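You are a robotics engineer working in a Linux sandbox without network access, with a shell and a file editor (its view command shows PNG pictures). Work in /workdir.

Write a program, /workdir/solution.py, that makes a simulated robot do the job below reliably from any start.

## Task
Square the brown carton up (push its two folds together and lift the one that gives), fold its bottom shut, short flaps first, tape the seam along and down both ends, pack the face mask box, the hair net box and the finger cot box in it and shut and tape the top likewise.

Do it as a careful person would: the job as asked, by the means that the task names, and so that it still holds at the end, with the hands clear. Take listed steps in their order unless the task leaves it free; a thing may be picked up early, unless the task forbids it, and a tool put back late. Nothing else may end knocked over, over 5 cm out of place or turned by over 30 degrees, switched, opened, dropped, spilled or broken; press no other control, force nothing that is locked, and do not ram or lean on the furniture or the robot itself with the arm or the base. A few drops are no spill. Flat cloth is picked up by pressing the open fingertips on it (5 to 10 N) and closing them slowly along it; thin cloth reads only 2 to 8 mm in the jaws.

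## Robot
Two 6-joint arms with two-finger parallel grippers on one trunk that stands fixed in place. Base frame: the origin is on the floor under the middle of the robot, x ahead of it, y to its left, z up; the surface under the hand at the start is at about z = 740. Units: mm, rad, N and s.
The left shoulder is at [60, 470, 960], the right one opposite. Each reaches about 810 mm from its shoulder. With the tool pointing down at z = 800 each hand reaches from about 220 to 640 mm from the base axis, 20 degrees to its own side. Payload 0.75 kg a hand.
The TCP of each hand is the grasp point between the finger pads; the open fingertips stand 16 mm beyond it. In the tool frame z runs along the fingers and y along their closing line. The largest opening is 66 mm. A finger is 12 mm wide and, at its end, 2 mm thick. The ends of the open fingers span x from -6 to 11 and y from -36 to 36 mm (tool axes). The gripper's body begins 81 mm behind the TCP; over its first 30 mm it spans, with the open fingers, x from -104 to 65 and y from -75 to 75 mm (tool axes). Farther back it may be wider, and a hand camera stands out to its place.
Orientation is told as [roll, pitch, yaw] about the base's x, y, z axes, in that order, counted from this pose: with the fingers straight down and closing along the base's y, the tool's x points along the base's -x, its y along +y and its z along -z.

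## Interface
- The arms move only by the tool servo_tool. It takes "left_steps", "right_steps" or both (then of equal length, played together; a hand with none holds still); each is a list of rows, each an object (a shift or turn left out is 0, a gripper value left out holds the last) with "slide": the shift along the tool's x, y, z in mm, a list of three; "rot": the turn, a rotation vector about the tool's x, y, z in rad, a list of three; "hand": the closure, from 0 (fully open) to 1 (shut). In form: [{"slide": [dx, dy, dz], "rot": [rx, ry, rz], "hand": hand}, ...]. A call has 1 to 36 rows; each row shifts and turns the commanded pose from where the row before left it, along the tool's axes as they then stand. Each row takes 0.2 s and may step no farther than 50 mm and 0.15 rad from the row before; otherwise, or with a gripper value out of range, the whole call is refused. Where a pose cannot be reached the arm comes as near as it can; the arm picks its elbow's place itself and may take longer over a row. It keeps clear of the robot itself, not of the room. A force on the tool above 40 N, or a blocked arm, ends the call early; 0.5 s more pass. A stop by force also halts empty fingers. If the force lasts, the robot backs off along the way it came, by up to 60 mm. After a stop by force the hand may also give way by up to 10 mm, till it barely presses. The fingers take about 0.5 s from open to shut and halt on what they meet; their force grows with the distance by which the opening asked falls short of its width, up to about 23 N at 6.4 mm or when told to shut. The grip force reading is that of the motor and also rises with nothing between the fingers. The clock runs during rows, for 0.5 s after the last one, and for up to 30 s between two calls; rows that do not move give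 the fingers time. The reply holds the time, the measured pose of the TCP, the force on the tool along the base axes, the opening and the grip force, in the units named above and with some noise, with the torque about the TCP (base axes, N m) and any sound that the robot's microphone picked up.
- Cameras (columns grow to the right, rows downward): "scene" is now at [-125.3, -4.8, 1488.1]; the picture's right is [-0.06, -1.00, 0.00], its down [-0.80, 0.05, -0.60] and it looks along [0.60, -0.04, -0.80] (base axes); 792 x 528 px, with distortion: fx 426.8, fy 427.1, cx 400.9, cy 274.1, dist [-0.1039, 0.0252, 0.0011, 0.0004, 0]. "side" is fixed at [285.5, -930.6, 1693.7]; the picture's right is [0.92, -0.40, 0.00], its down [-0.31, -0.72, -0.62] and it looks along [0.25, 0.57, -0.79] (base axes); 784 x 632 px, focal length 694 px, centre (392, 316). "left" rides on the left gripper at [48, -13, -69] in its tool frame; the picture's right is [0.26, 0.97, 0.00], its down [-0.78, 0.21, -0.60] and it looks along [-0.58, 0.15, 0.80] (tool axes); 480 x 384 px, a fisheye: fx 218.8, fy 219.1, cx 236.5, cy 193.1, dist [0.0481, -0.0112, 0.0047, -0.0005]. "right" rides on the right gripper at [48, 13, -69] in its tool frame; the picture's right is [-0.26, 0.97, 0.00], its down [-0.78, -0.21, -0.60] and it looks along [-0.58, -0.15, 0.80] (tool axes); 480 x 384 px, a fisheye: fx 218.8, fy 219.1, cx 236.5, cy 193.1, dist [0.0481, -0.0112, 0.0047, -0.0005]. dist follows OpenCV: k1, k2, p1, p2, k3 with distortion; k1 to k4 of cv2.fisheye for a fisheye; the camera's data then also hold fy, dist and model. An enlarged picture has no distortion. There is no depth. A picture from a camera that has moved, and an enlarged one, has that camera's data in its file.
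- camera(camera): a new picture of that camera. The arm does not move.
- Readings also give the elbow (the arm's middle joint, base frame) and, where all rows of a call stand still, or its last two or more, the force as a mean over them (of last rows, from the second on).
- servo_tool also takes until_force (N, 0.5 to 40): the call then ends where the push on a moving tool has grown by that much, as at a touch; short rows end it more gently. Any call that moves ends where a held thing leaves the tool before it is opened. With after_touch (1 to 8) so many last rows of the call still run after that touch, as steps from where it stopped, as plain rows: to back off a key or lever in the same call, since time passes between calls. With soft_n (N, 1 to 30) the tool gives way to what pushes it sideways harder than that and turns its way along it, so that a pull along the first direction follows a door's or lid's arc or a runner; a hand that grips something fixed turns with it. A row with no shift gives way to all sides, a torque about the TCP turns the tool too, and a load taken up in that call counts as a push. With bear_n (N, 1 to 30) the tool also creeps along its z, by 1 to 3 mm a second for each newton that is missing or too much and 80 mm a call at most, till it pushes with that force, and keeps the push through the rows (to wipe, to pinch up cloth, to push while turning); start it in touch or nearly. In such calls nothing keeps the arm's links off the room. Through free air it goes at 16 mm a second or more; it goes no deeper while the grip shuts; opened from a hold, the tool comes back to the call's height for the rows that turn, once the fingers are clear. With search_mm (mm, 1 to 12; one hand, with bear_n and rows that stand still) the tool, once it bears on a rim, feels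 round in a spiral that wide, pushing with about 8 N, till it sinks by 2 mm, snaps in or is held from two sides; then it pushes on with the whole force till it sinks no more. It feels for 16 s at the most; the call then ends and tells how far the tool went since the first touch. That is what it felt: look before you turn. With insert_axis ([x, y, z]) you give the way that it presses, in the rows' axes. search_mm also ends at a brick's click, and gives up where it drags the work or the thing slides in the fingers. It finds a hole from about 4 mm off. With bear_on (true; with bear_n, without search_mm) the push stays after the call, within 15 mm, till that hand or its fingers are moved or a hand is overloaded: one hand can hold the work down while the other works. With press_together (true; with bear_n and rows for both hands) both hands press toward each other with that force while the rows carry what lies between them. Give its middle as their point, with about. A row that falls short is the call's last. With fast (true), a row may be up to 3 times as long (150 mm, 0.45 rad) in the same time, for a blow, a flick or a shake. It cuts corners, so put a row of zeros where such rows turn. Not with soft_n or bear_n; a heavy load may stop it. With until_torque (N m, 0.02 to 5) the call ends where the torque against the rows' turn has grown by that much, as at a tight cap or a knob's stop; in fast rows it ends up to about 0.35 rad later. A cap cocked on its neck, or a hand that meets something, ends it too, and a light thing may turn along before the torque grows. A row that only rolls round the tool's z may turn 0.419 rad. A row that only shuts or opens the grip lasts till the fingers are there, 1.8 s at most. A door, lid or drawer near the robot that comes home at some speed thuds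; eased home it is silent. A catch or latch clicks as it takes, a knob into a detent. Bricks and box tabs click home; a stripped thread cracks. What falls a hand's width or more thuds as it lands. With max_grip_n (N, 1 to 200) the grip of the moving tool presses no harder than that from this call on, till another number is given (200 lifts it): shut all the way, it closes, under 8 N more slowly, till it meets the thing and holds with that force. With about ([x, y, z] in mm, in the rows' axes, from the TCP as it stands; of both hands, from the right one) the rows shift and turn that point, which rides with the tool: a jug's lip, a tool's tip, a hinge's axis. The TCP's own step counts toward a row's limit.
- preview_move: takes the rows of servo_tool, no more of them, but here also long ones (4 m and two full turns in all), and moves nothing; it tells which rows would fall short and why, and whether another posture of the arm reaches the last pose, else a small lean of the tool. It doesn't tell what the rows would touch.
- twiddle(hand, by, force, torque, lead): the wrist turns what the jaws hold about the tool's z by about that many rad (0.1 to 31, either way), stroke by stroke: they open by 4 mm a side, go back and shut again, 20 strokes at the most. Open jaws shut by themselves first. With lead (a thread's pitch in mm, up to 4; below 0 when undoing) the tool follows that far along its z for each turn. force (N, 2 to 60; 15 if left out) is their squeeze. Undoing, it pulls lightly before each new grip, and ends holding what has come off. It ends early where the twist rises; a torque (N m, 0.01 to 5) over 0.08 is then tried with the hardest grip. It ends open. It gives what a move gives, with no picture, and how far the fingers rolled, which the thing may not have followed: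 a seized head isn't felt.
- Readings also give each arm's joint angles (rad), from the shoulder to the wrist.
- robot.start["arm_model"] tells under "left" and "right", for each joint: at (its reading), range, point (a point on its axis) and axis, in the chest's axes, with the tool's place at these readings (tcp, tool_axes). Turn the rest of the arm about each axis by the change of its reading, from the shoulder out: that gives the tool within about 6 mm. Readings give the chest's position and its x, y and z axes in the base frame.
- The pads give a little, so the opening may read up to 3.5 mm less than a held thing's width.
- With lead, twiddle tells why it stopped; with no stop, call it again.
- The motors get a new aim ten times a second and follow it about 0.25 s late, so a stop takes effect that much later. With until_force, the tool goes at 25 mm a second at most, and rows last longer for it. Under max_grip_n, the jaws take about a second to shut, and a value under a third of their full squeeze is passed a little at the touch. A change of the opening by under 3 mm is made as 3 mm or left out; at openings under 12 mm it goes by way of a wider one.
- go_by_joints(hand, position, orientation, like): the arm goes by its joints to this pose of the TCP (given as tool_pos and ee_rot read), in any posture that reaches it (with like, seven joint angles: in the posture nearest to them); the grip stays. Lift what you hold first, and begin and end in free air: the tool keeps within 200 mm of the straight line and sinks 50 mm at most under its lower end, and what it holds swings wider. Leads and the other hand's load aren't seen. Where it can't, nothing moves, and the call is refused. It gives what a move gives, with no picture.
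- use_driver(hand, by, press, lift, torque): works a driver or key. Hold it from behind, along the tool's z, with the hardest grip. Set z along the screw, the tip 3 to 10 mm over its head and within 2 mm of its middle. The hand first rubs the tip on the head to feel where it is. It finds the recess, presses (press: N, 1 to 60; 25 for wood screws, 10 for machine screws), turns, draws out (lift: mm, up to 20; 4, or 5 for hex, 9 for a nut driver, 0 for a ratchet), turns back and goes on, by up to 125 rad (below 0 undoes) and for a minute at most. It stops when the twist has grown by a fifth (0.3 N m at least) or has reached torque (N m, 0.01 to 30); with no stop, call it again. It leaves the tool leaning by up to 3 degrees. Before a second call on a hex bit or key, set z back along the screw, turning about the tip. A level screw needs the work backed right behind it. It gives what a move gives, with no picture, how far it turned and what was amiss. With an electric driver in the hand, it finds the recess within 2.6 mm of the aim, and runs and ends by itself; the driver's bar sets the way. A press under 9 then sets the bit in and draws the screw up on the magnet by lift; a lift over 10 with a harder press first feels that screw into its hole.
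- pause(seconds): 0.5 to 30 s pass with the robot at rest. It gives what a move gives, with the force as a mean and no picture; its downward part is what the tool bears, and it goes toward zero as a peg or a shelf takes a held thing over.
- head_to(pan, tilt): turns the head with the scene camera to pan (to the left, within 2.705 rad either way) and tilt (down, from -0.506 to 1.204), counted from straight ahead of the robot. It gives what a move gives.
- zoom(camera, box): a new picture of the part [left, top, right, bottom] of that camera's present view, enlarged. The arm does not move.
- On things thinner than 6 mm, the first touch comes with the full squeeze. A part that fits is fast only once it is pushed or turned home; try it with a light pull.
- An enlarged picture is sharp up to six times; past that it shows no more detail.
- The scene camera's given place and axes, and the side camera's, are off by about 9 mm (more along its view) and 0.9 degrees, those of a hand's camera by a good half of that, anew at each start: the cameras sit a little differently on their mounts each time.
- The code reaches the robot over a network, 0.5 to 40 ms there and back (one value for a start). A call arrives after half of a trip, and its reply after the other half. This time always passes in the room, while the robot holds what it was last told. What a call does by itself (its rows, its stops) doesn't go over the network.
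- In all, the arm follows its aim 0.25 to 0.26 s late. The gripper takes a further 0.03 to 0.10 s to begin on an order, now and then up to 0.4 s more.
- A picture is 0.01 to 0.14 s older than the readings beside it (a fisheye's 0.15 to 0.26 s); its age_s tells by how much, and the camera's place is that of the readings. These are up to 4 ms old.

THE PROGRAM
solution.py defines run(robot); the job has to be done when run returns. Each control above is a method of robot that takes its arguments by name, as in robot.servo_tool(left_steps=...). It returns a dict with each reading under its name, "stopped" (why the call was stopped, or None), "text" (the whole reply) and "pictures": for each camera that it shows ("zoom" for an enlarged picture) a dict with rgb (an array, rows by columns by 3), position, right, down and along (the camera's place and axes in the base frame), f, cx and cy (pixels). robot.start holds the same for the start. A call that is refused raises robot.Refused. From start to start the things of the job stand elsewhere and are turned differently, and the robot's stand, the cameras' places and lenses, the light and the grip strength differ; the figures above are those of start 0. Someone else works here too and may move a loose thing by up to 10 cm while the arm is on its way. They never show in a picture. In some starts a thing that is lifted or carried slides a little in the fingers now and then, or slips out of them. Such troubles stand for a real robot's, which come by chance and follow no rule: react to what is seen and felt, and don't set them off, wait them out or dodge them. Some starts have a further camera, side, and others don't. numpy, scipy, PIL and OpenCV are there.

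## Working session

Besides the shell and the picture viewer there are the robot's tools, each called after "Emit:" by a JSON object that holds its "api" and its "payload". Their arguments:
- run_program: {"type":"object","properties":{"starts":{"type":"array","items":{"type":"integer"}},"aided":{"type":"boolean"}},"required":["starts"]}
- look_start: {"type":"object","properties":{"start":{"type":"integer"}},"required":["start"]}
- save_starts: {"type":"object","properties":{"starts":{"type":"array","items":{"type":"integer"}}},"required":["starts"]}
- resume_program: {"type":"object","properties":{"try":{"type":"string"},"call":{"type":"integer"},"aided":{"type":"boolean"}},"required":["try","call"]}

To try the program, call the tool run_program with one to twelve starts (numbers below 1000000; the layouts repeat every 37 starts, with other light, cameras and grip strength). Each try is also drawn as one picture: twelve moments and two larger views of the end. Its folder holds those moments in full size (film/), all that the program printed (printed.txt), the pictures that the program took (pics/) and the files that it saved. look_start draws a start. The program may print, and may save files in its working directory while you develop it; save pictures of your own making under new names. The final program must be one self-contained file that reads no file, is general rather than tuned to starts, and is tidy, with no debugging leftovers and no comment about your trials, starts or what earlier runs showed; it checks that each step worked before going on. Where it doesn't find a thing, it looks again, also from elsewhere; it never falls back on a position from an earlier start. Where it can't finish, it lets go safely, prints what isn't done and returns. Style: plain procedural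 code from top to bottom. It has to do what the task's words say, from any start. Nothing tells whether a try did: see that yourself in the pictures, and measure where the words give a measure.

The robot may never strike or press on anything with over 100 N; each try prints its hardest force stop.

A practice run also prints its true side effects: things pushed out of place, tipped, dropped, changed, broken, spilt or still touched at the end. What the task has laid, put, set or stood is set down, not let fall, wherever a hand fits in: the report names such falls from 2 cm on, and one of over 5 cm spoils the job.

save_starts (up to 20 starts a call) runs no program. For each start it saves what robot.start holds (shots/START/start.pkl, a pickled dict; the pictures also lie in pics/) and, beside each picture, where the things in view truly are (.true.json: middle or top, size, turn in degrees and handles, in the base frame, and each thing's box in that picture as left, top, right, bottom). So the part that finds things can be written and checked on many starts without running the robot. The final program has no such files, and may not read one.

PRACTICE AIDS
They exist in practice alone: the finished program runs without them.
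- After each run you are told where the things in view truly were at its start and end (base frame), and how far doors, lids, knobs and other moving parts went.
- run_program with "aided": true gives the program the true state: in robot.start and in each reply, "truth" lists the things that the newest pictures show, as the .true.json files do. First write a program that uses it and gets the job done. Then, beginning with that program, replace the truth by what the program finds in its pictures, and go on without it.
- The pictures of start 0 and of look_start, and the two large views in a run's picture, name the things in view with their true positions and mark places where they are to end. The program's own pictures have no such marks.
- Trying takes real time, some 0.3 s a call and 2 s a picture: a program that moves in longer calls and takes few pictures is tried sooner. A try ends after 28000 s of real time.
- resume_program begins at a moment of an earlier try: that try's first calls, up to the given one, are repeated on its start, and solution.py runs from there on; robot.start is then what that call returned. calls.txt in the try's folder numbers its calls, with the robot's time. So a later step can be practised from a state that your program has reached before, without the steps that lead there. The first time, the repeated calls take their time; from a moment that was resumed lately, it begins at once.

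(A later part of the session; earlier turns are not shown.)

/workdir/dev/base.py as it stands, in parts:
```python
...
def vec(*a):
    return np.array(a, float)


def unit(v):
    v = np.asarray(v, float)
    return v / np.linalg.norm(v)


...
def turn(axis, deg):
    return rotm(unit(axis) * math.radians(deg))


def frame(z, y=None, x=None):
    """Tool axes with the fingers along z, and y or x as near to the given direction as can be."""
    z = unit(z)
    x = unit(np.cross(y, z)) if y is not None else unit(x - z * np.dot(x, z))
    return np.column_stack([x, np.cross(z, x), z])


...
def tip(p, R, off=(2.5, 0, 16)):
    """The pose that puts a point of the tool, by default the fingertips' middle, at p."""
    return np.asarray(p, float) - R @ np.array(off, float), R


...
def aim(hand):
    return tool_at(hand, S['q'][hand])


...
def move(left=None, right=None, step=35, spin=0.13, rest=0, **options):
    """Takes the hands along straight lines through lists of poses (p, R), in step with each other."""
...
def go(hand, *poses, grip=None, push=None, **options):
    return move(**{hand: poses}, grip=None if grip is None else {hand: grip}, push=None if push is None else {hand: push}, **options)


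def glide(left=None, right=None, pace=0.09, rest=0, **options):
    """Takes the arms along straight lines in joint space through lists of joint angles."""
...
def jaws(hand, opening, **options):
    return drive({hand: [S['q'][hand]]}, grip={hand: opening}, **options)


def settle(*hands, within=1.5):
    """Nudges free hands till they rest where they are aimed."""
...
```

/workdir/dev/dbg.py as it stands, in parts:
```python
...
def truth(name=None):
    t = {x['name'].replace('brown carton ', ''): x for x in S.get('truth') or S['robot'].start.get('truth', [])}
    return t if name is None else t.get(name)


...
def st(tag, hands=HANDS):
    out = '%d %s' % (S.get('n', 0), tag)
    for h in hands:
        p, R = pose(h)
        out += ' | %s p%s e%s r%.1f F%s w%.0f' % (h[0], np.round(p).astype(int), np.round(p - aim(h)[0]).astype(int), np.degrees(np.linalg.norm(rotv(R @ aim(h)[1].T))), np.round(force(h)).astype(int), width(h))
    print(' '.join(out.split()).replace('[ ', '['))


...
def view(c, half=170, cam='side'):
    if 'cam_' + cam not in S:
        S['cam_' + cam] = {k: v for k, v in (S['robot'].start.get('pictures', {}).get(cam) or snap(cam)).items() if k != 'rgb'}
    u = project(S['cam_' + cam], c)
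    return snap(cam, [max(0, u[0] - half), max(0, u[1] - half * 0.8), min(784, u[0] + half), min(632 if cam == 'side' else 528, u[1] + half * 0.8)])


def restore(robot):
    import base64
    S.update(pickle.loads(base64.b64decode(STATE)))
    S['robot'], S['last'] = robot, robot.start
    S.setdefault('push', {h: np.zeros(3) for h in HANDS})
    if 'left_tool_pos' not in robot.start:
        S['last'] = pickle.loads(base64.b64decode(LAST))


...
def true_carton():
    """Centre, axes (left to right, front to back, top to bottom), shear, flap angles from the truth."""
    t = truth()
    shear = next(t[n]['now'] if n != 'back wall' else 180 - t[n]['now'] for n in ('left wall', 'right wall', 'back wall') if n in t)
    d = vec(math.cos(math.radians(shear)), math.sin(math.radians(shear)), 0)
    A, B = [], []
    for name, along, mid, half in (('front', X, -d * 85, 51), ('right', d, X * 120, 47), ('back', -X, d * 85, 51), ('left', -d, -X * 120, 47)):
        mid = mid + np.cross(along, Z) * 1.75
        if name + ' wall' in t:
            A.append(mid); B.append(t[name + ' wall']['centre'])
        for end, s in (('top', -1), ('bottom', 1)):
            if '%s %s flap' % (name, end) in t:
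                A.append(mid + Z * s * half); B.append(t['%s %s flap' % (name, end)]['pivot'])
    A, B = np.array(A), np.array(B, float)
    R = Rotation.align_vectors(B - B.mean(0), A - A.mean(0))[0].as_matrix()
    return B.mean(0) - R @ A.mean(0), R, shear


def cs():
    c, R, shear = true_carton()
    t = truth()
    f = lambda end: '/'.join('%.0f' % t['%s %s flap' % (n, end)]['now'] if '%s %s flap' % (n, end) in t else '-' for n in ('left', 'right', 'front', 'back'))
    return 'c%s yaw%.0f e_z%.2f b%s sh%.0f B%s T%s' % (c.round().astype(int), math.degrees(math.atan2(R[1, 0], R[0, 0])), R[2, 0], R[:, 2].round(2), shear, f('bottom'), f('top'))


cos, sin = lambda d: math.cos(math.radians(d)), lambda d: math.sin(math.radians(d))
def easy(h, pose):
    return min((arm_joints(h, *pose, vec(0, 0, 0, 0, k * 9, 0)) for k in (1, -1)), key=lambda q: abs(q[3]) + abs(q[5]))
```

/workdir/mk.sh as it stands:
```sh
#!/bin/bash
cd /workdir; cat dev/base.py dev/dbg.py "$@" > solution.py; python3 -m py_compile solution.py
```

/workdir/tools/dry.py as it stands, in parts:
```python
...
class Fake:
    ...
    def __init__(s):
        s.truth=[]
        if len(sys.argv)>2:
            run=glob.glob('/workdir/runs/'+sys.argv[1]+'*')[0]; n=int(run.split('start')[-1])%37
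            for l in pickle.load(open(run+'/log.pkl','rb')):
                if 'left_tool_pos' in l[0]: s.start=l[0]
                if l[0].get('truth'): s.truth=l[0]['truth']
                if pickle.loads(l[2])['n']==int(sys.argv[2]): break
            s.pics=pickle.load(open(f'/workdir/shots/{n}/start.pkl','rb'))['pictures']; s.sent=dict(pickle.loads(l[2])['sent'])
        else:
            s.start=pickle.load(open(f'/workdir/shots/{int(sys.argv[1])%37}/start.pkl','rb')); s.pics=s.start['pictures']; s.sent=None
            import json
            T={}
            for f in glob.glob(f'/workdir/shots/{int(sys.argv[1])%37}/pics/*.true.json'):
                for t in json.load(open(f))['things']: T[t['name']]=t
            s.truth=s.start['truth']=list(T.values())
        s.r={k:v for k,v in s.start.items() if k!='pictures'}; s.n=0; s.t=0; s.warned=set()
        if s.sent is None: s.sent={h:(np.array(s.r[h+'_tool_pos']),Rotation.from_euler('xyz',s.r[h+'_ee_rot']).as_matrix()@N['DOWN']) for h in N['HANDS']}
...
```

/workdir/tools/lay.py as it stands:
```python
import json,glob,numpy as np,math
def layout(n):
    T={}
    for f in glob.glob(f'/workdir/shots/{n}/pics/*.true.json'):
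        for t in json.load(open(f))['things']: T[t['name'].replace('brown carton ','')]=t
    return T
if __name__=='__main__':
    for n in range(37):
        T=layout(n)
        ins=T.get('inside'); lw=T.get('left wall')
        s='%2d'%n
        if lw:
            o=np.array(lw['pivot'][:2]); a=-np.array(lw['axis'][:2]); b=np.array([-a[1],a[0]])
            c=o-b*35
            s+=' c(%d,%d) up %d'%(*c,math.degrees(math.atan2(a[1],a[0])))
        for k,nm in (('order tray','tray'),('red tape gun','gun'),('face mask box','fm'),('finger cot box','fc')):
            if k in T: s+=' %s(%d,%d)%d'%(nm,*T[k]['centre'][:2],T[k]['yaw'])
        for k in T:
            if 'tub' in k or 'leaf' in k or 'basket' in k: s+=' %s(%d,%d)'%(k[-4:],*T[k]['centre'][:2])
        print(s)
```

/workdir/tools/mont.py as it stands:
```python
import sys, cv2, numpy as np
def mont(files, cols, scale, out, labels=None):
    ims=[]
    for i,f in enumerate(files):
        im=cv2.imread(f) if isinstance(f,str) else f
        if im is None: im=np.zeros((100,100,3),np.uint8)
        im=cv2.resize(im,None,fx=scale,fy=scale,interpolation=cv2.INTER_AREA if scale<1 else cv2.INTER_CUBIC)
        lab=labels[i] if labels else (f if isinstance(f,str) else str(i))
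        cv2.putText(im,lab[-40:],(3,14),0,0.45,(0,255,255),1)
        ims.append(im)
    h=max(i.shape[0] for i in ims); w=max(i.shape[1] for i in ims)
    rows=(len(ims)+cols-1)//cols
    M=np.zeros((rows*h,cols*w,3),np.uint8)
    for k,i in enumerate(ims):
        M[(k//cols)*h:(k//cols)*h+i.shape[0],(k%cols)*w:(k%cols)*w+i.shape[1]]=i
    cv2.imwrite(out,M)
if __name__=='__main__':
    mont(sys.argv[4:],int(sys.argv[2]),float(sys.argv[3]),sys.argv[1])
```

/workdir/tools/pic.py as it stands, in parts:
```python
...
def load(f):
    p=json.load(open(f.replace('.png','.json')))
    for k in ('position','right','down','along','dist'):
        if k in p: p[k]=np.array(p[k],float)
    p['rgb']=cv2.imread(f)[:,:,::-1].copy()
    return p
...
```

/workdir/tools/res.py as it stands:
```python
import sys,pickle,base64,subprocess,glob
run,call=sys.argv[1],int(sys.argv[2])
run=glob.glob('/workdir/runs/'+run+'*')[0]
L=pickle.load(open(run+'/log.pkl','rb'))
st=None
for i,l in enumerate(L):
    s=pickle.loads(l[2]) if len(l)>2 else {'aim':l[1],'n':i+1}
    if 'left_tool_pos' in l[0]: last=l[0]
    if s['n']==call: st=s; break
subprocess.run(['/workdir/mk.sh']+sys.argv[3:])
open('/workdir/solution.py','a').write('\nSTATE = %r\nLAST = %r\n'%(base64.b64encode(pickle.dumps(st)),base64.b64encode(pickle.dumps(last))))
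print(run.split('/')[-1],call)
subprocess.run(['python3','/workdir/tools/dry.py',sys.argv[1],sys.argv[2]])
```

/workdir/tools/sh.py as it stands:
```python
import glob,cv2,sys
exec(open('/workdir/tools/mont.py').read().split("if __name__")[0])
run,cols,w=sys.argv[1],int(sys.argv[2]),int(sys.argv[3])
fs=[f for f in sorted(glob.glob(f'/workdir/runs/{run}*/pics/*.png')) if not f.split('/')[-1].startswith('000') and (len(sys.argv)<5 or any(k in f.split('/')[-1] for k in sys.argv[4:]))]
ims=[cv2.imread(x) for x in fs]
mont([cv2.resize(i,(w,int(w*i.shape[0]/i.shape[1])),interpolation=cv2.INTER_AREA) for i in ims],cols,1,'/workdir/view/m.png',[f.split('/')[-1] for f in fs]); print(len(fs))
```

```bash
cd /workdir; cat > tools/log.py <<'E'
"""log.py RUN [first] : per call time, forces, carton angles"""
import sys,pickle,glob,numpy as np
run=glob.glob('/workdir/runs/'+sys.argv[1]+'*')[0]; first=int(sys.argv[2]) if len(sys.argv)>2 else 0; last=int(sys.argv[3]) if len(sys.argv)>3 else 9999
for l in pickle.load(open(run+'/log.pkl','rb')):
    r=l[0]; n=pickle.loads(l[2])['n']
    if not first<=n<=last or 'left_tool_pos' not in r: continue
    t={x['name'].replace('brown carton ',''):x for x in r.get('truth',[])}
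    f=lambda end:'/'.join('%.0f'%t['%s %s flap'%(k,end)]['now'] if '%s %s flap'%(k,end) in t else '-' for k in('left','right','front','back'))
    i=lambda v:','.join('%.0f'%x for x in v)
    print(n,r.get('t'),'L',i(r['left_tool_pos']),'F',i(r['left_wrist_force']),'R',i(r['right_tool_pos']),'F',i(r['right_wrist_force']),'sh',t.get('left wall',t.get('right wall',{})).get('now'),'B',f('bottom'),'T',f('top'))
E
python3 tools/log.py 043; grep -h "turns from" -r runs/043_start11/*.txt | head -2; python3 - <<'E'
import pickle
r=pickle.load(open('/workdir/runs/043_start11/log.pkl','rb'))[-1][0]
print([x for x in r['truth'] if 'right bottom' in x['name']])
E
```

```text
107 256.4 L 272,-118,1004 F 0,0,-0 R 459,-256,1026 F 1,-1,1 sh 87.1 B 42/128/-0/-1 T 0/-0/0/1
108 257.4 L 272,-118,1004 F -0,0,0 R 460,-254,1023 F 0,-0,3 sh 87.1 B 42/128/-0/-1 T 0/-0/0/1
109 258.9 L 272,-118,1004 F 1,-1,1 R 459,-236,1002 F 1,-1,2 sh 87.1 B 42/128/-0/-1 T 0/-0/0/1
110 259.9 L 272,-118,1004 F 1,-1,1 R 459,-235,1002 F -1,-2,4 sh 87.1 B 42/127/-0/-2 T 0/-0/0/1
111 260.8 L 272,-118,1004 F 0,-1,1 R 459,-235,1002 F -0,-2,4 sh 87.2 B 42/127/-0/-1 T 0/-0/0/1
112 261.9 L 268,-67,1060 F 3,-6,2 R 459,-235,1002 F -0,-1,4 sh 87.2 B 42/127/-0/-1 T 0/-0/0/1
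113 263.5 L 360,-55,997 F 1,-1,2 R 459,-235,1002 F -0,-1,4 sh 87.2 B 42/127/-0/-1 T 0/-0/0/1
114 267.3 L 363,-96,931 F -2,4,5 R 459,-235,1002 F -0,-1,4 sh 88.0 B 103/79/-0/-1 T 0/-0/0/2
115 287.8 L 362,-95,927 F -2,3,3 R 459,-235,1002 F -1,-1,4 sh 87.6 B 106/79/-0/-1 T 0/-0/0/2
116 290.6 L 359,-27,1028 F 5,-7,1 R 459,-235,1002 F 0,-2,4 sh 87.6 B 75/79/-0/-1 T 0/-0/0/2
117 291.5 L 359,-27,1028 F 5,-7,1 R 459,-235,1000 F 3,0,2 sh 87.6 B 75/79/-0/-1 T 0/-0/0/2
118 292.7 L 359,-27,1028 F 4,-6,0 R 461,-285,1056 F -0,0,-4 sh 87.6 B 75/79/-0/-1 T 0/-0/0/2
119 294.8 L 239,-160,1006 F 0,-1,2 R 483,-162,992 F 12,3,0 sh 87.6 B 75/79/-0/-1 T 0/-0/0/2
120 295.7 L 241,-158,999 F 0,-0,2 R 482,-162,996 F 10,4,-0 sh 87.6 B 75/79/-0/-1 T 0/-0/0/2
121 300.2 L 240,-190,981 F 1,-8,1 R 437,-189,985 F -2,-1,-0 sh 89.6 B 74/79/8/9 T 0/-0/3/-1
[{'name': 'brown carton right bottom flap', 'centre': [345.0, -257.0, 932.0], 'handles': [[317.0, -223.0, 938.0]], 'moves': 'turns', 'axis': [-1.0, 0.0, 0.0], 'pivot': [344.0, -299.0, 924.0], 'now': 79.1, 'shut_open': [90.0, 0.0]}]
```

```bash
cd /workdir
cat >> dev/dbg.py <<'E'


def short():
    s = cs()
    return s[:s.index('e_z')] + s[s.index('sh'):]


def stand():
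    """Centre and level axes of the standing carton, e towards the right and a away from the robot."""
    c, C, th = true_carton()
    e = unit(C[:, 0] * vec(1, 1, 0))
    e = e if e[1] < 0 else -e
    return c, e, np.cross(Z, e)
E
cat > dev/e19.py <<'E'

def test(robot):
    restore(robot)
    c, e, a = stand()
    pl, Rl = aim('left'); pr, Rr = aim('right')
    move([(pl - e * 100 + Z * 150, Rl)], [(pr + Z * 200, Rr)])
    def on(k, phi, off=6, up=0, side=0):
        g, r = (np.interp(phi, (0, 90), (30, 0)), 66) if k > 0 else (45, np.interp(phi, (45, 90), (62, 52)))
        d, n = Z * cos(phi) - k * e * sin(phi), k * e * cos(phi) + Z * sin(phi)
        return tip(c + e * 121.75 * k + Z * (47 + up) + d * r + n * off + a * side, frame(-k * e * sin(g) - Z * cos(g), x=-e))
    glide([easy('left', on(-1, 20, 30, up=50))], [easy('right', on(1, 0, 30, up=50))], grip={'right': 66, 'left': 66})
    move([on(-1, 30, 10), on(-1, 42)], [on(1, 0, 20), on(1, 0, 8)], step=15)
    move([on(-1, f) for f in (44, 47, 50)], [on(1, f) for f in (15, 30, 45)], step=12); st('start ' + short())
    move(*[[on(k, f, 4) for f in (55, 65, 75)] for k in (-1, 1)], step=10, push={'left': -Z * 3, 'right': -Z * 3}); st('75 ' + short())
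    move(*[[on(k, f, 3) for f in (85, 92)] for k in (-1, 1)], step=10, rest=2, push={'left': -Z * 4, 'right': -Z * 4}); st('flat ' + short())
    c, e, a = stand()
    move([on(-1, 92, 3, side=-10)], [on(1, 92, 3, side=40)], grip={'right': 0, 'left': 30}, step=10, rest=1); st('side ' + short())
    view(c + Z * 80, 130)
    c, e, a = stand()
    RR = frame(-Z, x=-e)
    rail = lambda phi: tip(c + e * 56 + a * (86.75 - 45 - 86 * sin(phi)) + Z * (51 + 86 * cos(phi) - 97), RR)
    go('right', rail(0), step=4, rest=2, push=-Z * 14); st('rail ' + short(), ['right'])
    for f in (12, 25, 36, 45):
        go('right', rail(f - 5), rail(f), step=6, push=-Z * 12); st('r%d %s' % (f, short()), ['right'])
    view(c + Z * 80, 130)
E
python3 tools/res.py 039 83 dev/e19.py
```

```text
dry ok 14 calls 23 s
039_start11 83
```

Emit:
{"api": "resume_program", "payload": {"try": "039_start11", "call": 83, "aided": true}}

```text
start 11: the program ran to its end; ended at 161 s after 14 calls; force stops 0; side effects: carton left bottom is still touched; carton right bottom is still touched; carton front bottom is still touched; picture: runs/044_start11/film.png
truly, at the start (base frame, mm): brown carton middle [353.0, -135.0, 742.0], turned -90.0 degrees; face mask box middle [528.0, 151.0, 765.0], turned -90.0 degrees; brown carton inside top [308.0, -135.0, 828.0], turned -90.0 degrees; hair net box middle [440.0, 151.0, 763.0], turned -90.0 degrees; finger cot box middle [354.0, 151.0, 761.0], turned -90.0 degrees; order tray middle [440.0, 151.0, 745.0], turned -90.0 degrees; brown carton back wall middle [353.0, -305.0, 752.0], turned to 178.0 degrees (shut 90.0, open 0.0); brown carton left wall middle [353.0, -100.0, 749.0], turned to 2.0 degrees (shut 90.0, open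 0.0); brown carton back top flap middle [447.0, -305.0, 752.0], turned to 0.0 degrees (shut 90.0, open 0.0); brown carton back bottom flap middle [259.0, -305.0, 752.0], turned to 0.0 degrees (shut 90.0, open 0.0); brown carton right wall middle [353.0, -340.0, 745.0], turned to 2.0 degrees (shut 90.0, open 0.0); brown carton front top flap middle [447.0, -135.0, 742.0], turned to 0.0 degrees (shut 90.0, open 0.0); brown carton front bottom flap middle [259.0, -135.0, 742.0], turned to 0.0 degrees (shut 90.0, open 0.0); brown carton left top flap middle [443.0, -100.0, 749.0], turned to 0.0 degrees (shut 90.0, open 0.0); brown carton left bottom flap middle [263.0, -100.0, 749.0], turned to 0.0 degrees (shut 90.0, open 0.0); brown carton right top flap middle [443.0, -340.0, 745.0], turned to -0.0 degrees (shut 90.0, open 0.0)
truly, at the end (base frame, mm): brown carton middle [419.0, -141.0, 872.0], turned -37.0 degrees; face mask box middle [528.0, 153.0, 765.0], turned -90.0 degrees; brown carton inside top [470.0, -74.0, 921.0], turned -37.0 degrees; hair net box middle [440.0, 153.0, 763.0], turned -90.0 degrees; finger cot box middle [354.0, 152.0, 761.0], turned -90.0 degrees; brown carton left bottom flap middle [410.0, -30.0, 925.0], turned to 87.9 degrees (shut 90.0, open 0.0); brown carton right bottom flap middle [537.0, -123.0, 921.0], turned to 93.1 degrees (shut 90.0, open 0.0); brown carton front bottom flap middle [410.0, -154.0, 964.0], turned to -14.6 degrees (shut 90.0, open 0.0); brown carton left wall middle [378.0, 0.0, 877.0], turned to 87.7 degrees (shut 90.0, open 0.0); brown carton right wall middle [571.0, -148.0, 877.0], turned to 87.7 degrees (shut 90.0, open 0.0); brown carton left top flap middle [382.0, 3.0, 787.0], turned to 2.3 degrees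 (shut 90.0, open 0.0); brown carton front top flap middle [412.0, -150.0, 781.0], turned to -22.5 degrees (shut 90.0, open 0.0); brown carton back bottom flap middle [530.0, -8.0, 976.0], turned to -6.3 degrees (shut 90.0, open 0.0); brown carton right top flap middle [575.0, -145.0, 787.0], turned to -0.7 degrees (shut 90.0, open 0.0); brown carton back wall middle [530.0, -7.0, 882.0], turned to 92.3 degrees (shut 90.0, open 0.0); brown carton back top flap middle [530.0, -8.0, 788.0], turned to 7.5 degrees (shut 90.0, open 0.0)
truly, parts that move: brown carton back wall turns from 90 (shut) to 0 (open) degrees: 178 at the start, 91.5 to 178 on the way, 92.3 at the end; brown carton left wall turns from 90 (shut) to 0 (open) degrees: 2 at the start, 2 to 88.5 on the way, 87.7 at the end; brown carton back top flap turns from 90 (shut) to 0 (open) degrees: 0 at the start, 0 to 18.5 on the way, 7.5 at the end; brown carton back bottom flap turns from 90 (shut) to 0 (open) degrees: 0 at the start, -19.7 to 0.1 on the way, -6.3 at the end; brown carton right wall turns from 90 (shut) to 0 (open) degrees: 2 at the start, 2 to 88.5 on the way, 87.7 at the end; brown carton front top flap turns from 90 (shut) to 0 (open) degrees: 0 at the start, -22.5 to 0.7 on the way, -22.5 at the end; brown carton front bottom flap turns from 90 (shut) to 0 (open) degrees: 0 at the start, -17.7 to 12.7 on the way, -14.6 at the end; brown carton left top flap turns from 90 (shut) to 0 (open) degrees: 0 at the start, 0 to 2.5 on the way, 2.3 at the end
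87 start c[385 -148 876] yaw-75 sh77 B45/26/-10/-4 T0/-0/0/1 | l p[361 -67 987] e[3 3 7] r0.6 F[-5 12 4] w66 | r p[372 -257 989] e[4 -12 0] r1.0 F[-4 -9 1] w66
88 75 c[390 -147 876] yaw-77 sh80 B62/59/-17/-14 T0/-0/-2/2 | l p[369 -76 971] e[10 4 16] r1.8 F[1 8 14] w66 | r p[374 -234 969] e[7 -12 9] r1.2 F[-4 -10 14] w66
89 flat c[396 -143 876] yaw-77 sh82 B69/71/-18/-20 T0/-0/-5/5 | l p[378 -75 964] e[19 5 27] r3.6 F[2 5 19] w66 | r p[377 -226 959] e[10 -9 19] r2.2 F[-5 -11 25] w66
90 side c[454 -104 873] yaw-58 sh85 B75/76/-11/-13 T2/-2/-18/18 | l p[403 -53 956] e[35 15 18] r3.9 F[8 2 10] w31 | r p[447 -195 951] e[-1 -5 11] r0.2 F[-12 -9 14] w0
92 rail c[476 -69 873] yaw-36 sh88 B85/94/13/-6 T2/-1/-18/18 | r p[515 -133 934] e[-5 -2 6] r0.8 F[-4 -2 21] w0
93 r12 c[471 -76 875] yaw-36 sh88 B88/92/9/-6 T1/-1/-12/12 | r p[509 -144 939] e[4 -3 12] r1.1 F[8 3 19] w0
94 r25 c[470 -78 875] yaw-36 sh88 B88/90/-2/-6 T1/-1/-12/10 | r p[499 -158 941] e[10 -7 21] r2.3 F[10 1 25] w0
95 r36 c[475 -73 876] yaw-36 sh88 B88/93/-12/-6 T2/-1/-20/8 | r p[492 -169 937] e[15 -10 25] r3.1 F[14 1 28] w0
96 r45 c[475 -74 877] yaw-37 sh88 B88/93/-15/-6 T2/-1/-22/8 | r p[488 -174 936] e[19 -9 32] r4.4 F[15 1 33] w0
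```

```bash
cd /workdir
cat > dev/e20.py <<'E'

def test(robot):
    restore(robot)
    c, C, th = true_carton()
    e = unit(C[:, 0] * vec(1, 1, 0)); a = np.cross(Z, e)
    pl, Rl = aim('left'); pr, Rr = aim('right')
    move([(pl - e * 100 + Z * 150, Rl)], [(pr + Z * 200, Rr)])
    F = c - (e * cos(th) + a * sin(th)) * 85 - a * 1.75
    c = F + a * 86.75
    RL = frame(e * cos(50) - Z * sin(50), x=-Z)
    gl = lambda back: tip(F - e * 35 + Z * 112 - RL[:, 2] * back - a * 2.5, RL)
    def on(k, phi, off=6, up=0, side=0):
        g, r = (np.interp(phi, (0, 90), (30, 0)), 64) if k > 0 else (45, np.interp(phi, (45, 90), (62, 52)))
        d, n = Z * cos(phi) - k * e * sin(phi), k * e * cos(phi) + Z * sin(phi)
        return tip(c + e * 121.75 * k + Z * (47 + up) + d * r + n * off + a * side, frame(-k * e * sin(g) - Z * cos(g), x=-e))
    glide([easy('left', gl(70))], [easy('right', on(1, 0, 40, up=50))], grip={'right': 60, 'left': 30})
    go('left', gl(30)); settle('left'); go('left', gl(0), step=10, rest=1); jaws('left', 0); print('grip', short())
    go('right', on(1, 0, 20))
    go('right', *[on(1, f, 4) for f in np.linspace(0, 105, 8)], step=12, rest=1); st('fold ' + short(), ['right'])
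    go('right', *[on(1, f, 8) for f in (85, 65, 45)], step=20); print('free', short())
    RR = frame(-Z, x=-e)
    def cage(h, tilt=0, opening=3.5):
        M = turn(e, tilt)
        return tip(c + a * 86.75 + Z * 51 + e * 62 + M @ (Z * h - a * (opening / 2 - 1.75)), M @ RR)
    go('right', (on(1, 45, 8)[0] * vec(1, 1, 0) + Z * cage(105)[0][2], RR), cage(105), grip=30); settle('right')
    go('right', cage(58), step=12, rest=1); jaws('right', 0); st('grip ' + short(), ['right'])
    jaws('left', 40); go('left', gl(80)); go('left', on(-1, 30, 30, up=40), on(-1, 30, 8), grip=60)
    go('left', *[on(-1, f, 4, side=-8) for f in np.linspace(40, 92, 6)], step=12, rest=2, push=-Z * 4); st('left ' + short(), ['left'])
    go('right', cage(58, 0, 24), grip=30, rest=2)
    go('right', cage(-6, 0, 24), step=8, rest=2, push=-Z * 4); st('cage ' + short(), ['right'])
    for t in (16, 32, 48):
        go('right', cage(-6, t - 8, 24), cage(-6, t, 24), spin=0.07, rest=1, push=-Z * 6); st('t%d %s' % (t, short()), ['right'])
    view(c + Z * 80, 130)
E
python3 tools/res.py 039 83 dev/e20.py; python3 -c "
import numpy as np,cv2
e=np.array([0,-1.,0]);print(cv2.Rodrigues(e*0.5)[0]@np.array([0,0,1]))"
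```

```text
dry ok 24 calls 38 s
039_start11 83
[-0.47942554  0.          0.87758256]DRY call 106 right limit [ 0.81  0.15  2.04 -1.04  0.59 -3.09]
DRY call 106 right jump [ 0.79  0.15  2.   -0.86  0.61  3.01] [ 0.81  0.15  2.04 -1.04  0.59 -3.09]
```

```bash
cd /workdir; sed -i 's/frame(-k \* e \* sin(g) - Z \* cos(g), x=-e))/frame(-k * e * sin(g) - Z * cos(g), x=k * e))/; s/RR = frame(-Z, x=-e)/RR = frame(-Z, x=e)/' dev/e20.py; python3 tools/res.py 039 83 dev/e20.py
```

```text
dry ok 24 calls 39 s
039_start11 83
```

Emit:
{"api": "resume_program", "payload": {"try": "039_start11", "call": 83, "aided": true}}

```text
start 11: the program ran to its end; ended at 174 s after 25 calls; force stops 0; side effects: carton back is still touched; carton left bottom is still touched; carton right bottom is still touched; carton back bottom is still touched; carton front bottom is still touched; picture: runs/045_start11/film.png
truly, at the start (base frame, mm): brown carton middle [353.0, -135.0, 742.0], turned -90.0 degrees; face mask box middle [528.0, 151.0, 765.0], turned -90.0 degrees; brown carton inside top [308.0, -135.0, 828.0], turned -90.0 degrees; hair net box middle [440.0, 151.0, 763.0], turned -90.0 degrees; finger cot box middle [354.0, 151.0, 761.0], turned -90.0 degrees; order tray middle [440.0, 151.0, 745.0], turned -90.0 degrees; brown carton back wall middle [353.0, -305.0, 752.0], turned to 178.0 degrees (shut 90.0, open 0.0); brown carton left wall middle [353.0, -100.0, 749.0], turned to 2.0 degrees (shut 90.0, open 0.0); brown carton back top flap middle [447.0, -305.0, 752.0], turned to 0.0 degrees (shut 90.0, open 0.0); brown carton back bottom flap middle [259.0, -305.0, 752.0], turned to 0.0 degrees (shut 90.0, open 0.0); brown carton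 right wall middle [353.0, -340.0, 745.0], turned to 2.0 degrees (shut 90.0, open 0.0); brown carton front top flap middle [447.0, -135.0, 742.0], turned to 0.0 degrees (shut 90.0, open 0.0); brown carton front bottom flap middle [259.0, -135.0, 742.0], turned to 0.0 degrees (shut 90.0, open 0.0); brown carton left top flap middle [443.0, -100.0, 749.0], turned to 0.0 degrees (shut 90.0, open 0.0); brown carton left bottom flap middle [263.0, -100.0, 749.0], turned to 0.0 degrees (shut 90.0, open 0.0); brown carton right top flap middle [443.0, -340.0, 745.0], turned to -0.0 degrees (shut 90.0, open 0.0)
truly, at the end (base frame, mm): brown carton middle [274.0, -153.0, 876.0], turned -89.0 degrees; face mask box middle [528.0, 151.0, 765.0], turned -90.0 degrees; brown carton inside top [361.0, -152.0, 921.0], turned -89.0 degrees; hair net box middle [440.0, 151.0, 763.0], turned -90.0 degrees; finger cot box middle [354.0, 151.0, 761.0], turned -90.0 degrees; brown carton left bottom flap middle [359.0, -77.0, 920.0], turned to 94.7 degrees (shut 90.0, open 0.0); brown carton back bottom flap middle [425.0, -158.0, 964.0], turned to 32.1 degrees (shut 90.0, open 0.0); brown carton back wall middle [448.0, -158.0, 876.0], turned to 92.3 degrees (shut 90.0, open 0.0); brown carton left wall middle [360.0, -34.0, 876.0], turned to 87.7 degrees (shut 90.0, open 0.0); brown carton right bottom flap middle [364.0, -235.0, 916.0], turned to 100.1 degrees (shut 90.0, open 0.0); brown carton front bottom flap middle [272.0, -153.0, 970.0], turned to -3.4 degrees (shut 90.0, open 0.0); brown carton right wall middle [363.0, -277.0, 876.0], turned to 87.7 degrees (shut 90.0, open 0.0); brown carton left top flap middle [360.0, -34.0, 787.0], turned to 0.0 degrees (shut 90.0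, open 0.0); brown carton back top flap middle [450.0, -158.0, 783.0], turned to -2.5 degrees (shut 90.0, open 0.0); brown carton right top flap middle [362.0, -277.0, 786.0], turned to -0.0 degrees (shut 90.0, open 0.0); brown carton front top flap middle [276.0, -153.0, 783.0], turned to 2.7 degrees (shut 90.0, open 0.0)
truly, parts that move: brown carton back wall turns from 90 (shut) to 0 (open) degrees: 178 at the start, 91 to 178 on the way, 92.3 at the end; brown carton left wall turns from 90 (shut) to 0 (open) degrees: 2 at the start, 2 to 89 on the way, 87.7 at the end; brown carton back top flap turns from 90 (shut) to 0 (open) degrees: 0 at the start, -2.5 to 0.2 on the way, -2.5 at the end; brown carton back bottom flap turns from 90 (shut) to 0 (open) degrees: 0 at the start, -0.4 to 32.1 on the way, 32.1 at the end; brown carton right wall turns from 90 (shut) to 0 (open) degrees: 2 at the start, 2 to 89 on the way, 87.7 at the end; brown carton front top flap turns from 90 (shut) to 0 (open) degrees: 0 at the start, 0 to 2.7 on the way, 2.7 at the end; brown carton front bottom flap turns from 90 (shut) to 0 (open) degrees: 0 at the start, -3.4 to 0.3 on the way, -3.4 at the end; brown carton left top flap turns from 90 (shut) to 0 (open) degrees: 0 at the start, 0 to 0 on the way, 0 at the end
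grip c[ 366 -159  877] yaw-87 sh84 B42/-0/-2/0 T0/-0/1/0
91 fold c[366 -150 877] yaw-86 sh89 B42/101/0/0 T0/-0/1/0 | r p[371 -209 932] e[4 -3 5] r0.6 F[1 -2 7] w60
free c[ 365 -154  877] yaw-86 sh88 B42/65/0/-0 T0/-0/1/0
98 grip c[364 -155 877] yaw-87 sh88 B42/51/0/0 T0/-0/1/0 | r p[454 -204 998] e[1 0 -3] r0.6 F[6 4 2] w3
102 left c[365 -154 876] yaw-88 sh88 B80/51/-2/-0 T0/-0/0/0 | l p[353 -74 952] e[2 -3 13] r1.5 F[0 -2 10] w60
104 cage c[364 -153 876] yaw-88 sh88 B88/91/-2/-0 T0/-0/1/-0 | r p[441 -202 940] e[-2 3 3] r0.3 F[0 1 6] w31
105 t16 c[364 -153 876] yaw-88 sh88 B89/98/-2/8 T0/-0/0/0 | r p[440 -202 936] e[0 3 2] r0.3 F[4 6 8] w31
106 t32 c[363 -153 876] yaw-88 sh88 B89/103/-2/22 T0/-0/1/-0 | r p[440 -201 934] e[0 4 3] r0.5 F[6 5 7] w31
107 t48 c[361 -155 876] yaw-89 sh88 B95/100/-3/32 T0/-0/3/-2 | r p[443 -203 937] e[4 2 10] r1.5 F[4 4 13] w29
```

```bash
cd /workdir; python3 tools/sh.py 045 1 700; ls runs/045_start11/pics
```

```text
1
139_zoom.json
139_zoom.png
```

View /workdir/view/m.png

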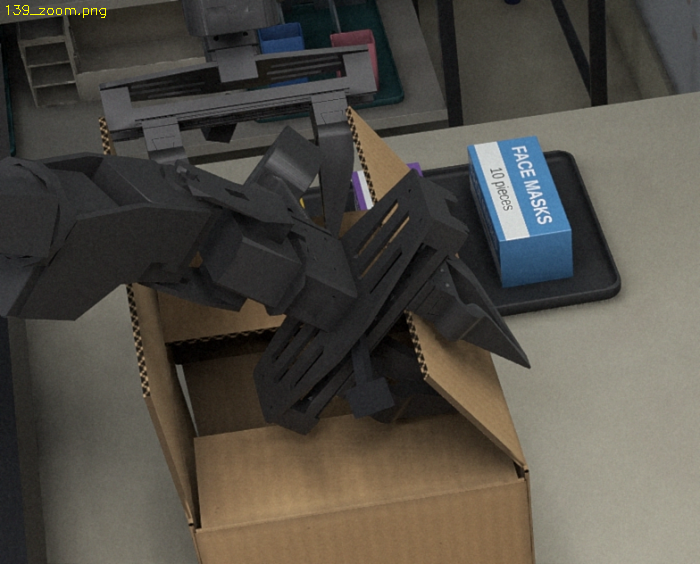

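```bash
cd /workdir; cat dev/gun0.py dev/e6.py dev/e7.py; ls runs/021_start33/pics runs/025*/pics; python3 tools/lay.py | cut -c1-150
```

```text
ROLLER = vec(105, -57, 0)


def gunframe(t, a):
    a = math.radians(a)
    u = -Z * math.cos(a) + t * math.sin(a)
    w = np.cross(Z, t)
    return np.column_stack([u, np.cross(w, u), w])


def held(roller, G):
    return roller + G @ (S['PG'] - ROLLER), G @ S['RG']


def roller():
    p, R = pose('right')
    return (p + R @ S['RG'].T @ (ROLLER - S['PG'])).round().astype(int).tolist()


def in_hand(update=False):
    t = truth('red tape gun')
    if not t:
        return None
    p, R = pose('right')
    G = R @ S['RG'].T
    c, h = G.T @ (vec(*t['centre']) - p) + S['PG'], G.T @ (vec(*t['handles'][0]) - p) + S['PG']
    d = c - h
    pitch, yaw = math.degrees(math.atan2(-d[2], math.hypot(d[0], d[1]))), math.degrees(math.atan2(d[1], d[0])) - 10.3
    if update:
        M = turn(Y, pitch)
        S['PG'] = vec(-127.5, -27, 0) + M.T @ (S['PG'] - h)
        S['RG'] = M.T @ S['RG']
    return 'slip', (h - vec(-127.5, -27, 0)).round().tolist(), round(pitch), round(yaw)

def test(robot):
    begin(robot); use_cal(33)
    hub = vec(556.5, -590, 769)
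    g, R = hub + PG, RG
    glide(right=[arm_joints('right', g + 120 * Z, R, vec(-0.53, 0.11, 2.32, -1.73, -0.35, -1.82))]); st('high', ['right'])
    go('right', (g + 45 * Z, R), rest=2); st('above', ['right'])
    snap('right')
    go('right', (g + 2 * Z, R), step=10, rest=2); st('at', ['right'])
    settle('right'); st('at', ['right'])
    jaws('right', 0); st('grip %s' % S['last']['right_grasp_force'], ['right'])
    view(vec(480, -600, 800), 150); print(gun())
    S['load']['right'] = (0.35, RG.T @ -PG)
    go('right', (g + 40 * Z, R), step=8, rest=2); st('lift', ['right'])
    go('right', (g + 150 * Z, R), step=15, rest=2); st('lift', ['right'])
    view(vec(480, -600, 900), 150); print(gun(), S['last']['right_ft_torque'])
    G = gunframe(Y, -20)
    glide(right=[vec(-.3, -.3, 1.9, -1.0, -.3, -2.0), vec(0.2, -.2, 1.8, -.8, .6, .3), arm_joints('right', *held(vec(503, -420, 850), G))], pace=.06, rest=2); st('over', ['right'])
    snap('right')
    view(vec(503, -400, 900), 170); print(gun(), S['last']['right_ft_torque'])
    snap('scene')
def test(robot):
    restore(robot)
    look = lambda tag, c=vec(503, -350, 780): (view(c, 70, 'scene'), st('%s %s %s' % (tag, roller(), in_hand()), ['right']))
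    G = gunframe(Y, 38)
    glide(right=[arm_joints('right', *held(vec(495, -400, 800), G))], rest=2)
    go('right', held(vec(495, -400, 757), G), step=5, rest=2); look('down')
    G = gunframe(Y, 48)
    go('right', held(vec(495, -400, 757), G), step=5, rest=2); look('48')
    G = gunframe(Y, 38)
    go('right', held(vec(495, -330, 757), G), step=6, rest=2); look('drag')
    go('right', held(vec(495, -320, 820), G), step=6, rest=2); look('up')
    go('left', tip(vec(400, 0, 900), frame((.5, -.9, -1), y=X)), tip(vec(300, 250, 950), frame((.2, -.2, -1), y=X)))
    G = gunframe(-X, -20)
    c = vec(503, -150, 780)
    glide(right=[arm_joints('right', *held(vec(530, -150, 820), G))], rest=2)
    go('right', held(vec(530, -150, 757), G), step=5, rest=2); look('down', c)
    go('right', held(vec(440, -150, 757), G), step=6, rest=2)
    go('right', held(vec(430, -150, 800), G), step=6, rest=2); view(c, 90); st('up')
runs/021_start33/pics:
000_left.json
000_left.png
000_right.json
000_right.png
000_scene.json
000_scene.png
000_side.json
000_side.png
004_right.json
004_right.png
011_zoom.json
011_zoom.png
015_zoom.json
015_zoom.png
020_right.json
020_right.png
021_zoom.json
021_zoom.png
022_scene.json
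022_scene.png

runs/025_start33/pics:
043_zoom.json
043_zoom.png
047_zoom.json
047_zoom.png
050_zoom.json
050_zoom.png
052_zoom.json
052_zoom.png
055_zoom.json
055_zoom.png
060_zoom.json
060_zoom.png
064_zoom.json
064_zoom.png
 0 c(403,-170) up 0 tray(429,228)-106 fm(514,204)-106 fc(346,251)-106
 1 c(445,-295) up 48 tray(411,92)-126 gun(376,-584)-19 fm(482,40)-126 fc(342,143)-126
 2 c(448,-132) up 4 tray(526,223)-104 fm(611,201)-104 fc(443,243)-104
 3 c(267,-209) up 4 tray(384,213)109 gun(320,-487)25 fm(300,184)109 fc(465,241)109
 4 c(537,-287) up 1 gun(506,-617)26 fm(609,122)-93 fc(435,132)-93
 5 c(485,-332) up -18 tray(480,58)93 fm(392,54)93 fc(566,62)93
 6 c(383,-255) up 11 tray(431,139)66 gun(423,-578)-11 fm(350,175)66 fc(509,104)66
 7 c(353,-270) up 0 tray(447,94)-101 fm(533,77)-101 fc(363,110)-101
 8 c(409,-192) up -5 tray(484,133)-93 gun(437,-490)0 fm(572,128)-93 fc(398,138)-93
 9 c(353,-220) up 0 tray(340,183)87 gun(373,-550)0 fm(252,187)87 fc(426,179)87
10 c(488,-332) up 50 gun(448,-650)9 fm(378,15)95 fc(551,29)95
11 c(353,-220) up 0 tray(440,151)-90 fm(528,151)-90 fc(354,151)-90
12 c(530,-280) up -12 tray(544,95)110 fm(462,65)110 fc(625,125)110
13 c(484,-249) up 21 tray(387,162)-100 fm(474,146)-100 fc(303,178)-100
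14 c(444,-213) up 0 tray(460,156)106 fm(375,132)106 fc(542,180)106
15 c(473,-201) up 11 tray(478,209)-91 fm(566,208)-91 fc(392,211)-91
16 c(426,-270) up 28 tray(387,93)-106 gun(427,-616)10 fm(472,68)-106 fc(305,117)-106
17 c(411,-346) up 15 tray(458,43)-177 gun(418,-667)20 fm(463,-45)-177 fc(453,129)-177
18 c(425,-205) up 12 tray(465,177)84 gun(450,-474)6 fm(378,185)84 fc(551,168)84
19 c(475,-279) up -9 tray(566,99)-57 fm(640,147)-57 fc(494,53)-57
20 c(353,-220) up 0 tray(471,169)96 gun(373,-550)0 fm(383,160)96 fc(557,178)96
21 c(442,-142) up -7 tray(564,178)86 fm(477,184)86 fc(650,173)86
22 c(353,-220) up 0 tray(406,176)-107 fm(490,151)-107 fc(324,201)-107
23 c(484,-270) up 5 tray(496,90)89 gun(454,-550)8 fm(408,92)89 fc(582,89)89
24 c(446,-243) up 2 tray(536,151)107 gun(398,-526)22 fm(452,124)107 fc(618,176)107
25 c(411,-71) up 99 tray(354,261)99 fm(268,247)99 fc(439,276)99
26 c(435,-217) up 17 tray(513,108)94 gun(395,-500)-11 fm(426,102)94 fc(599,115)94
27 c(432,-238) up 34 tray(402,151)66 fm(321,186)66 fc(480,116)66
28 c(447,-206) up 12 fm(440,201)90 fc(614,200)90
29 c(328,-139) up -11 tray(333,229)91 fm(245,227)91 fc(419,230)91
30 c(360,-148) up 2 fm(477,194)120 fc(628,281)120
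31 c(362,-297) up -26 tray(435,84)-76 fm(520,105)-76 fc(351,64)-76
32 c(320,-265) up -10 tray(445,96)-98 gun(350,-552)-6 fm(532,84)-98 fc(360,108)-98
33 c(503,-270) up 0 tray(503,75)-90 gun(523,-600)0 fm(591,75)-90 fc(417,75)-90
34 c(373,-258) up -1 fm(592,65)-86 fc(419,54)-86
35 c(356,-150) up 17 tray(288,247)1 fm(287,335)1 fc(289,161)1
36 c(353,-270) up 0 tray(484,126)75 gun(373,-600)0 fm(399,149)75 fc(567,104)75  tub(822,-280)
```

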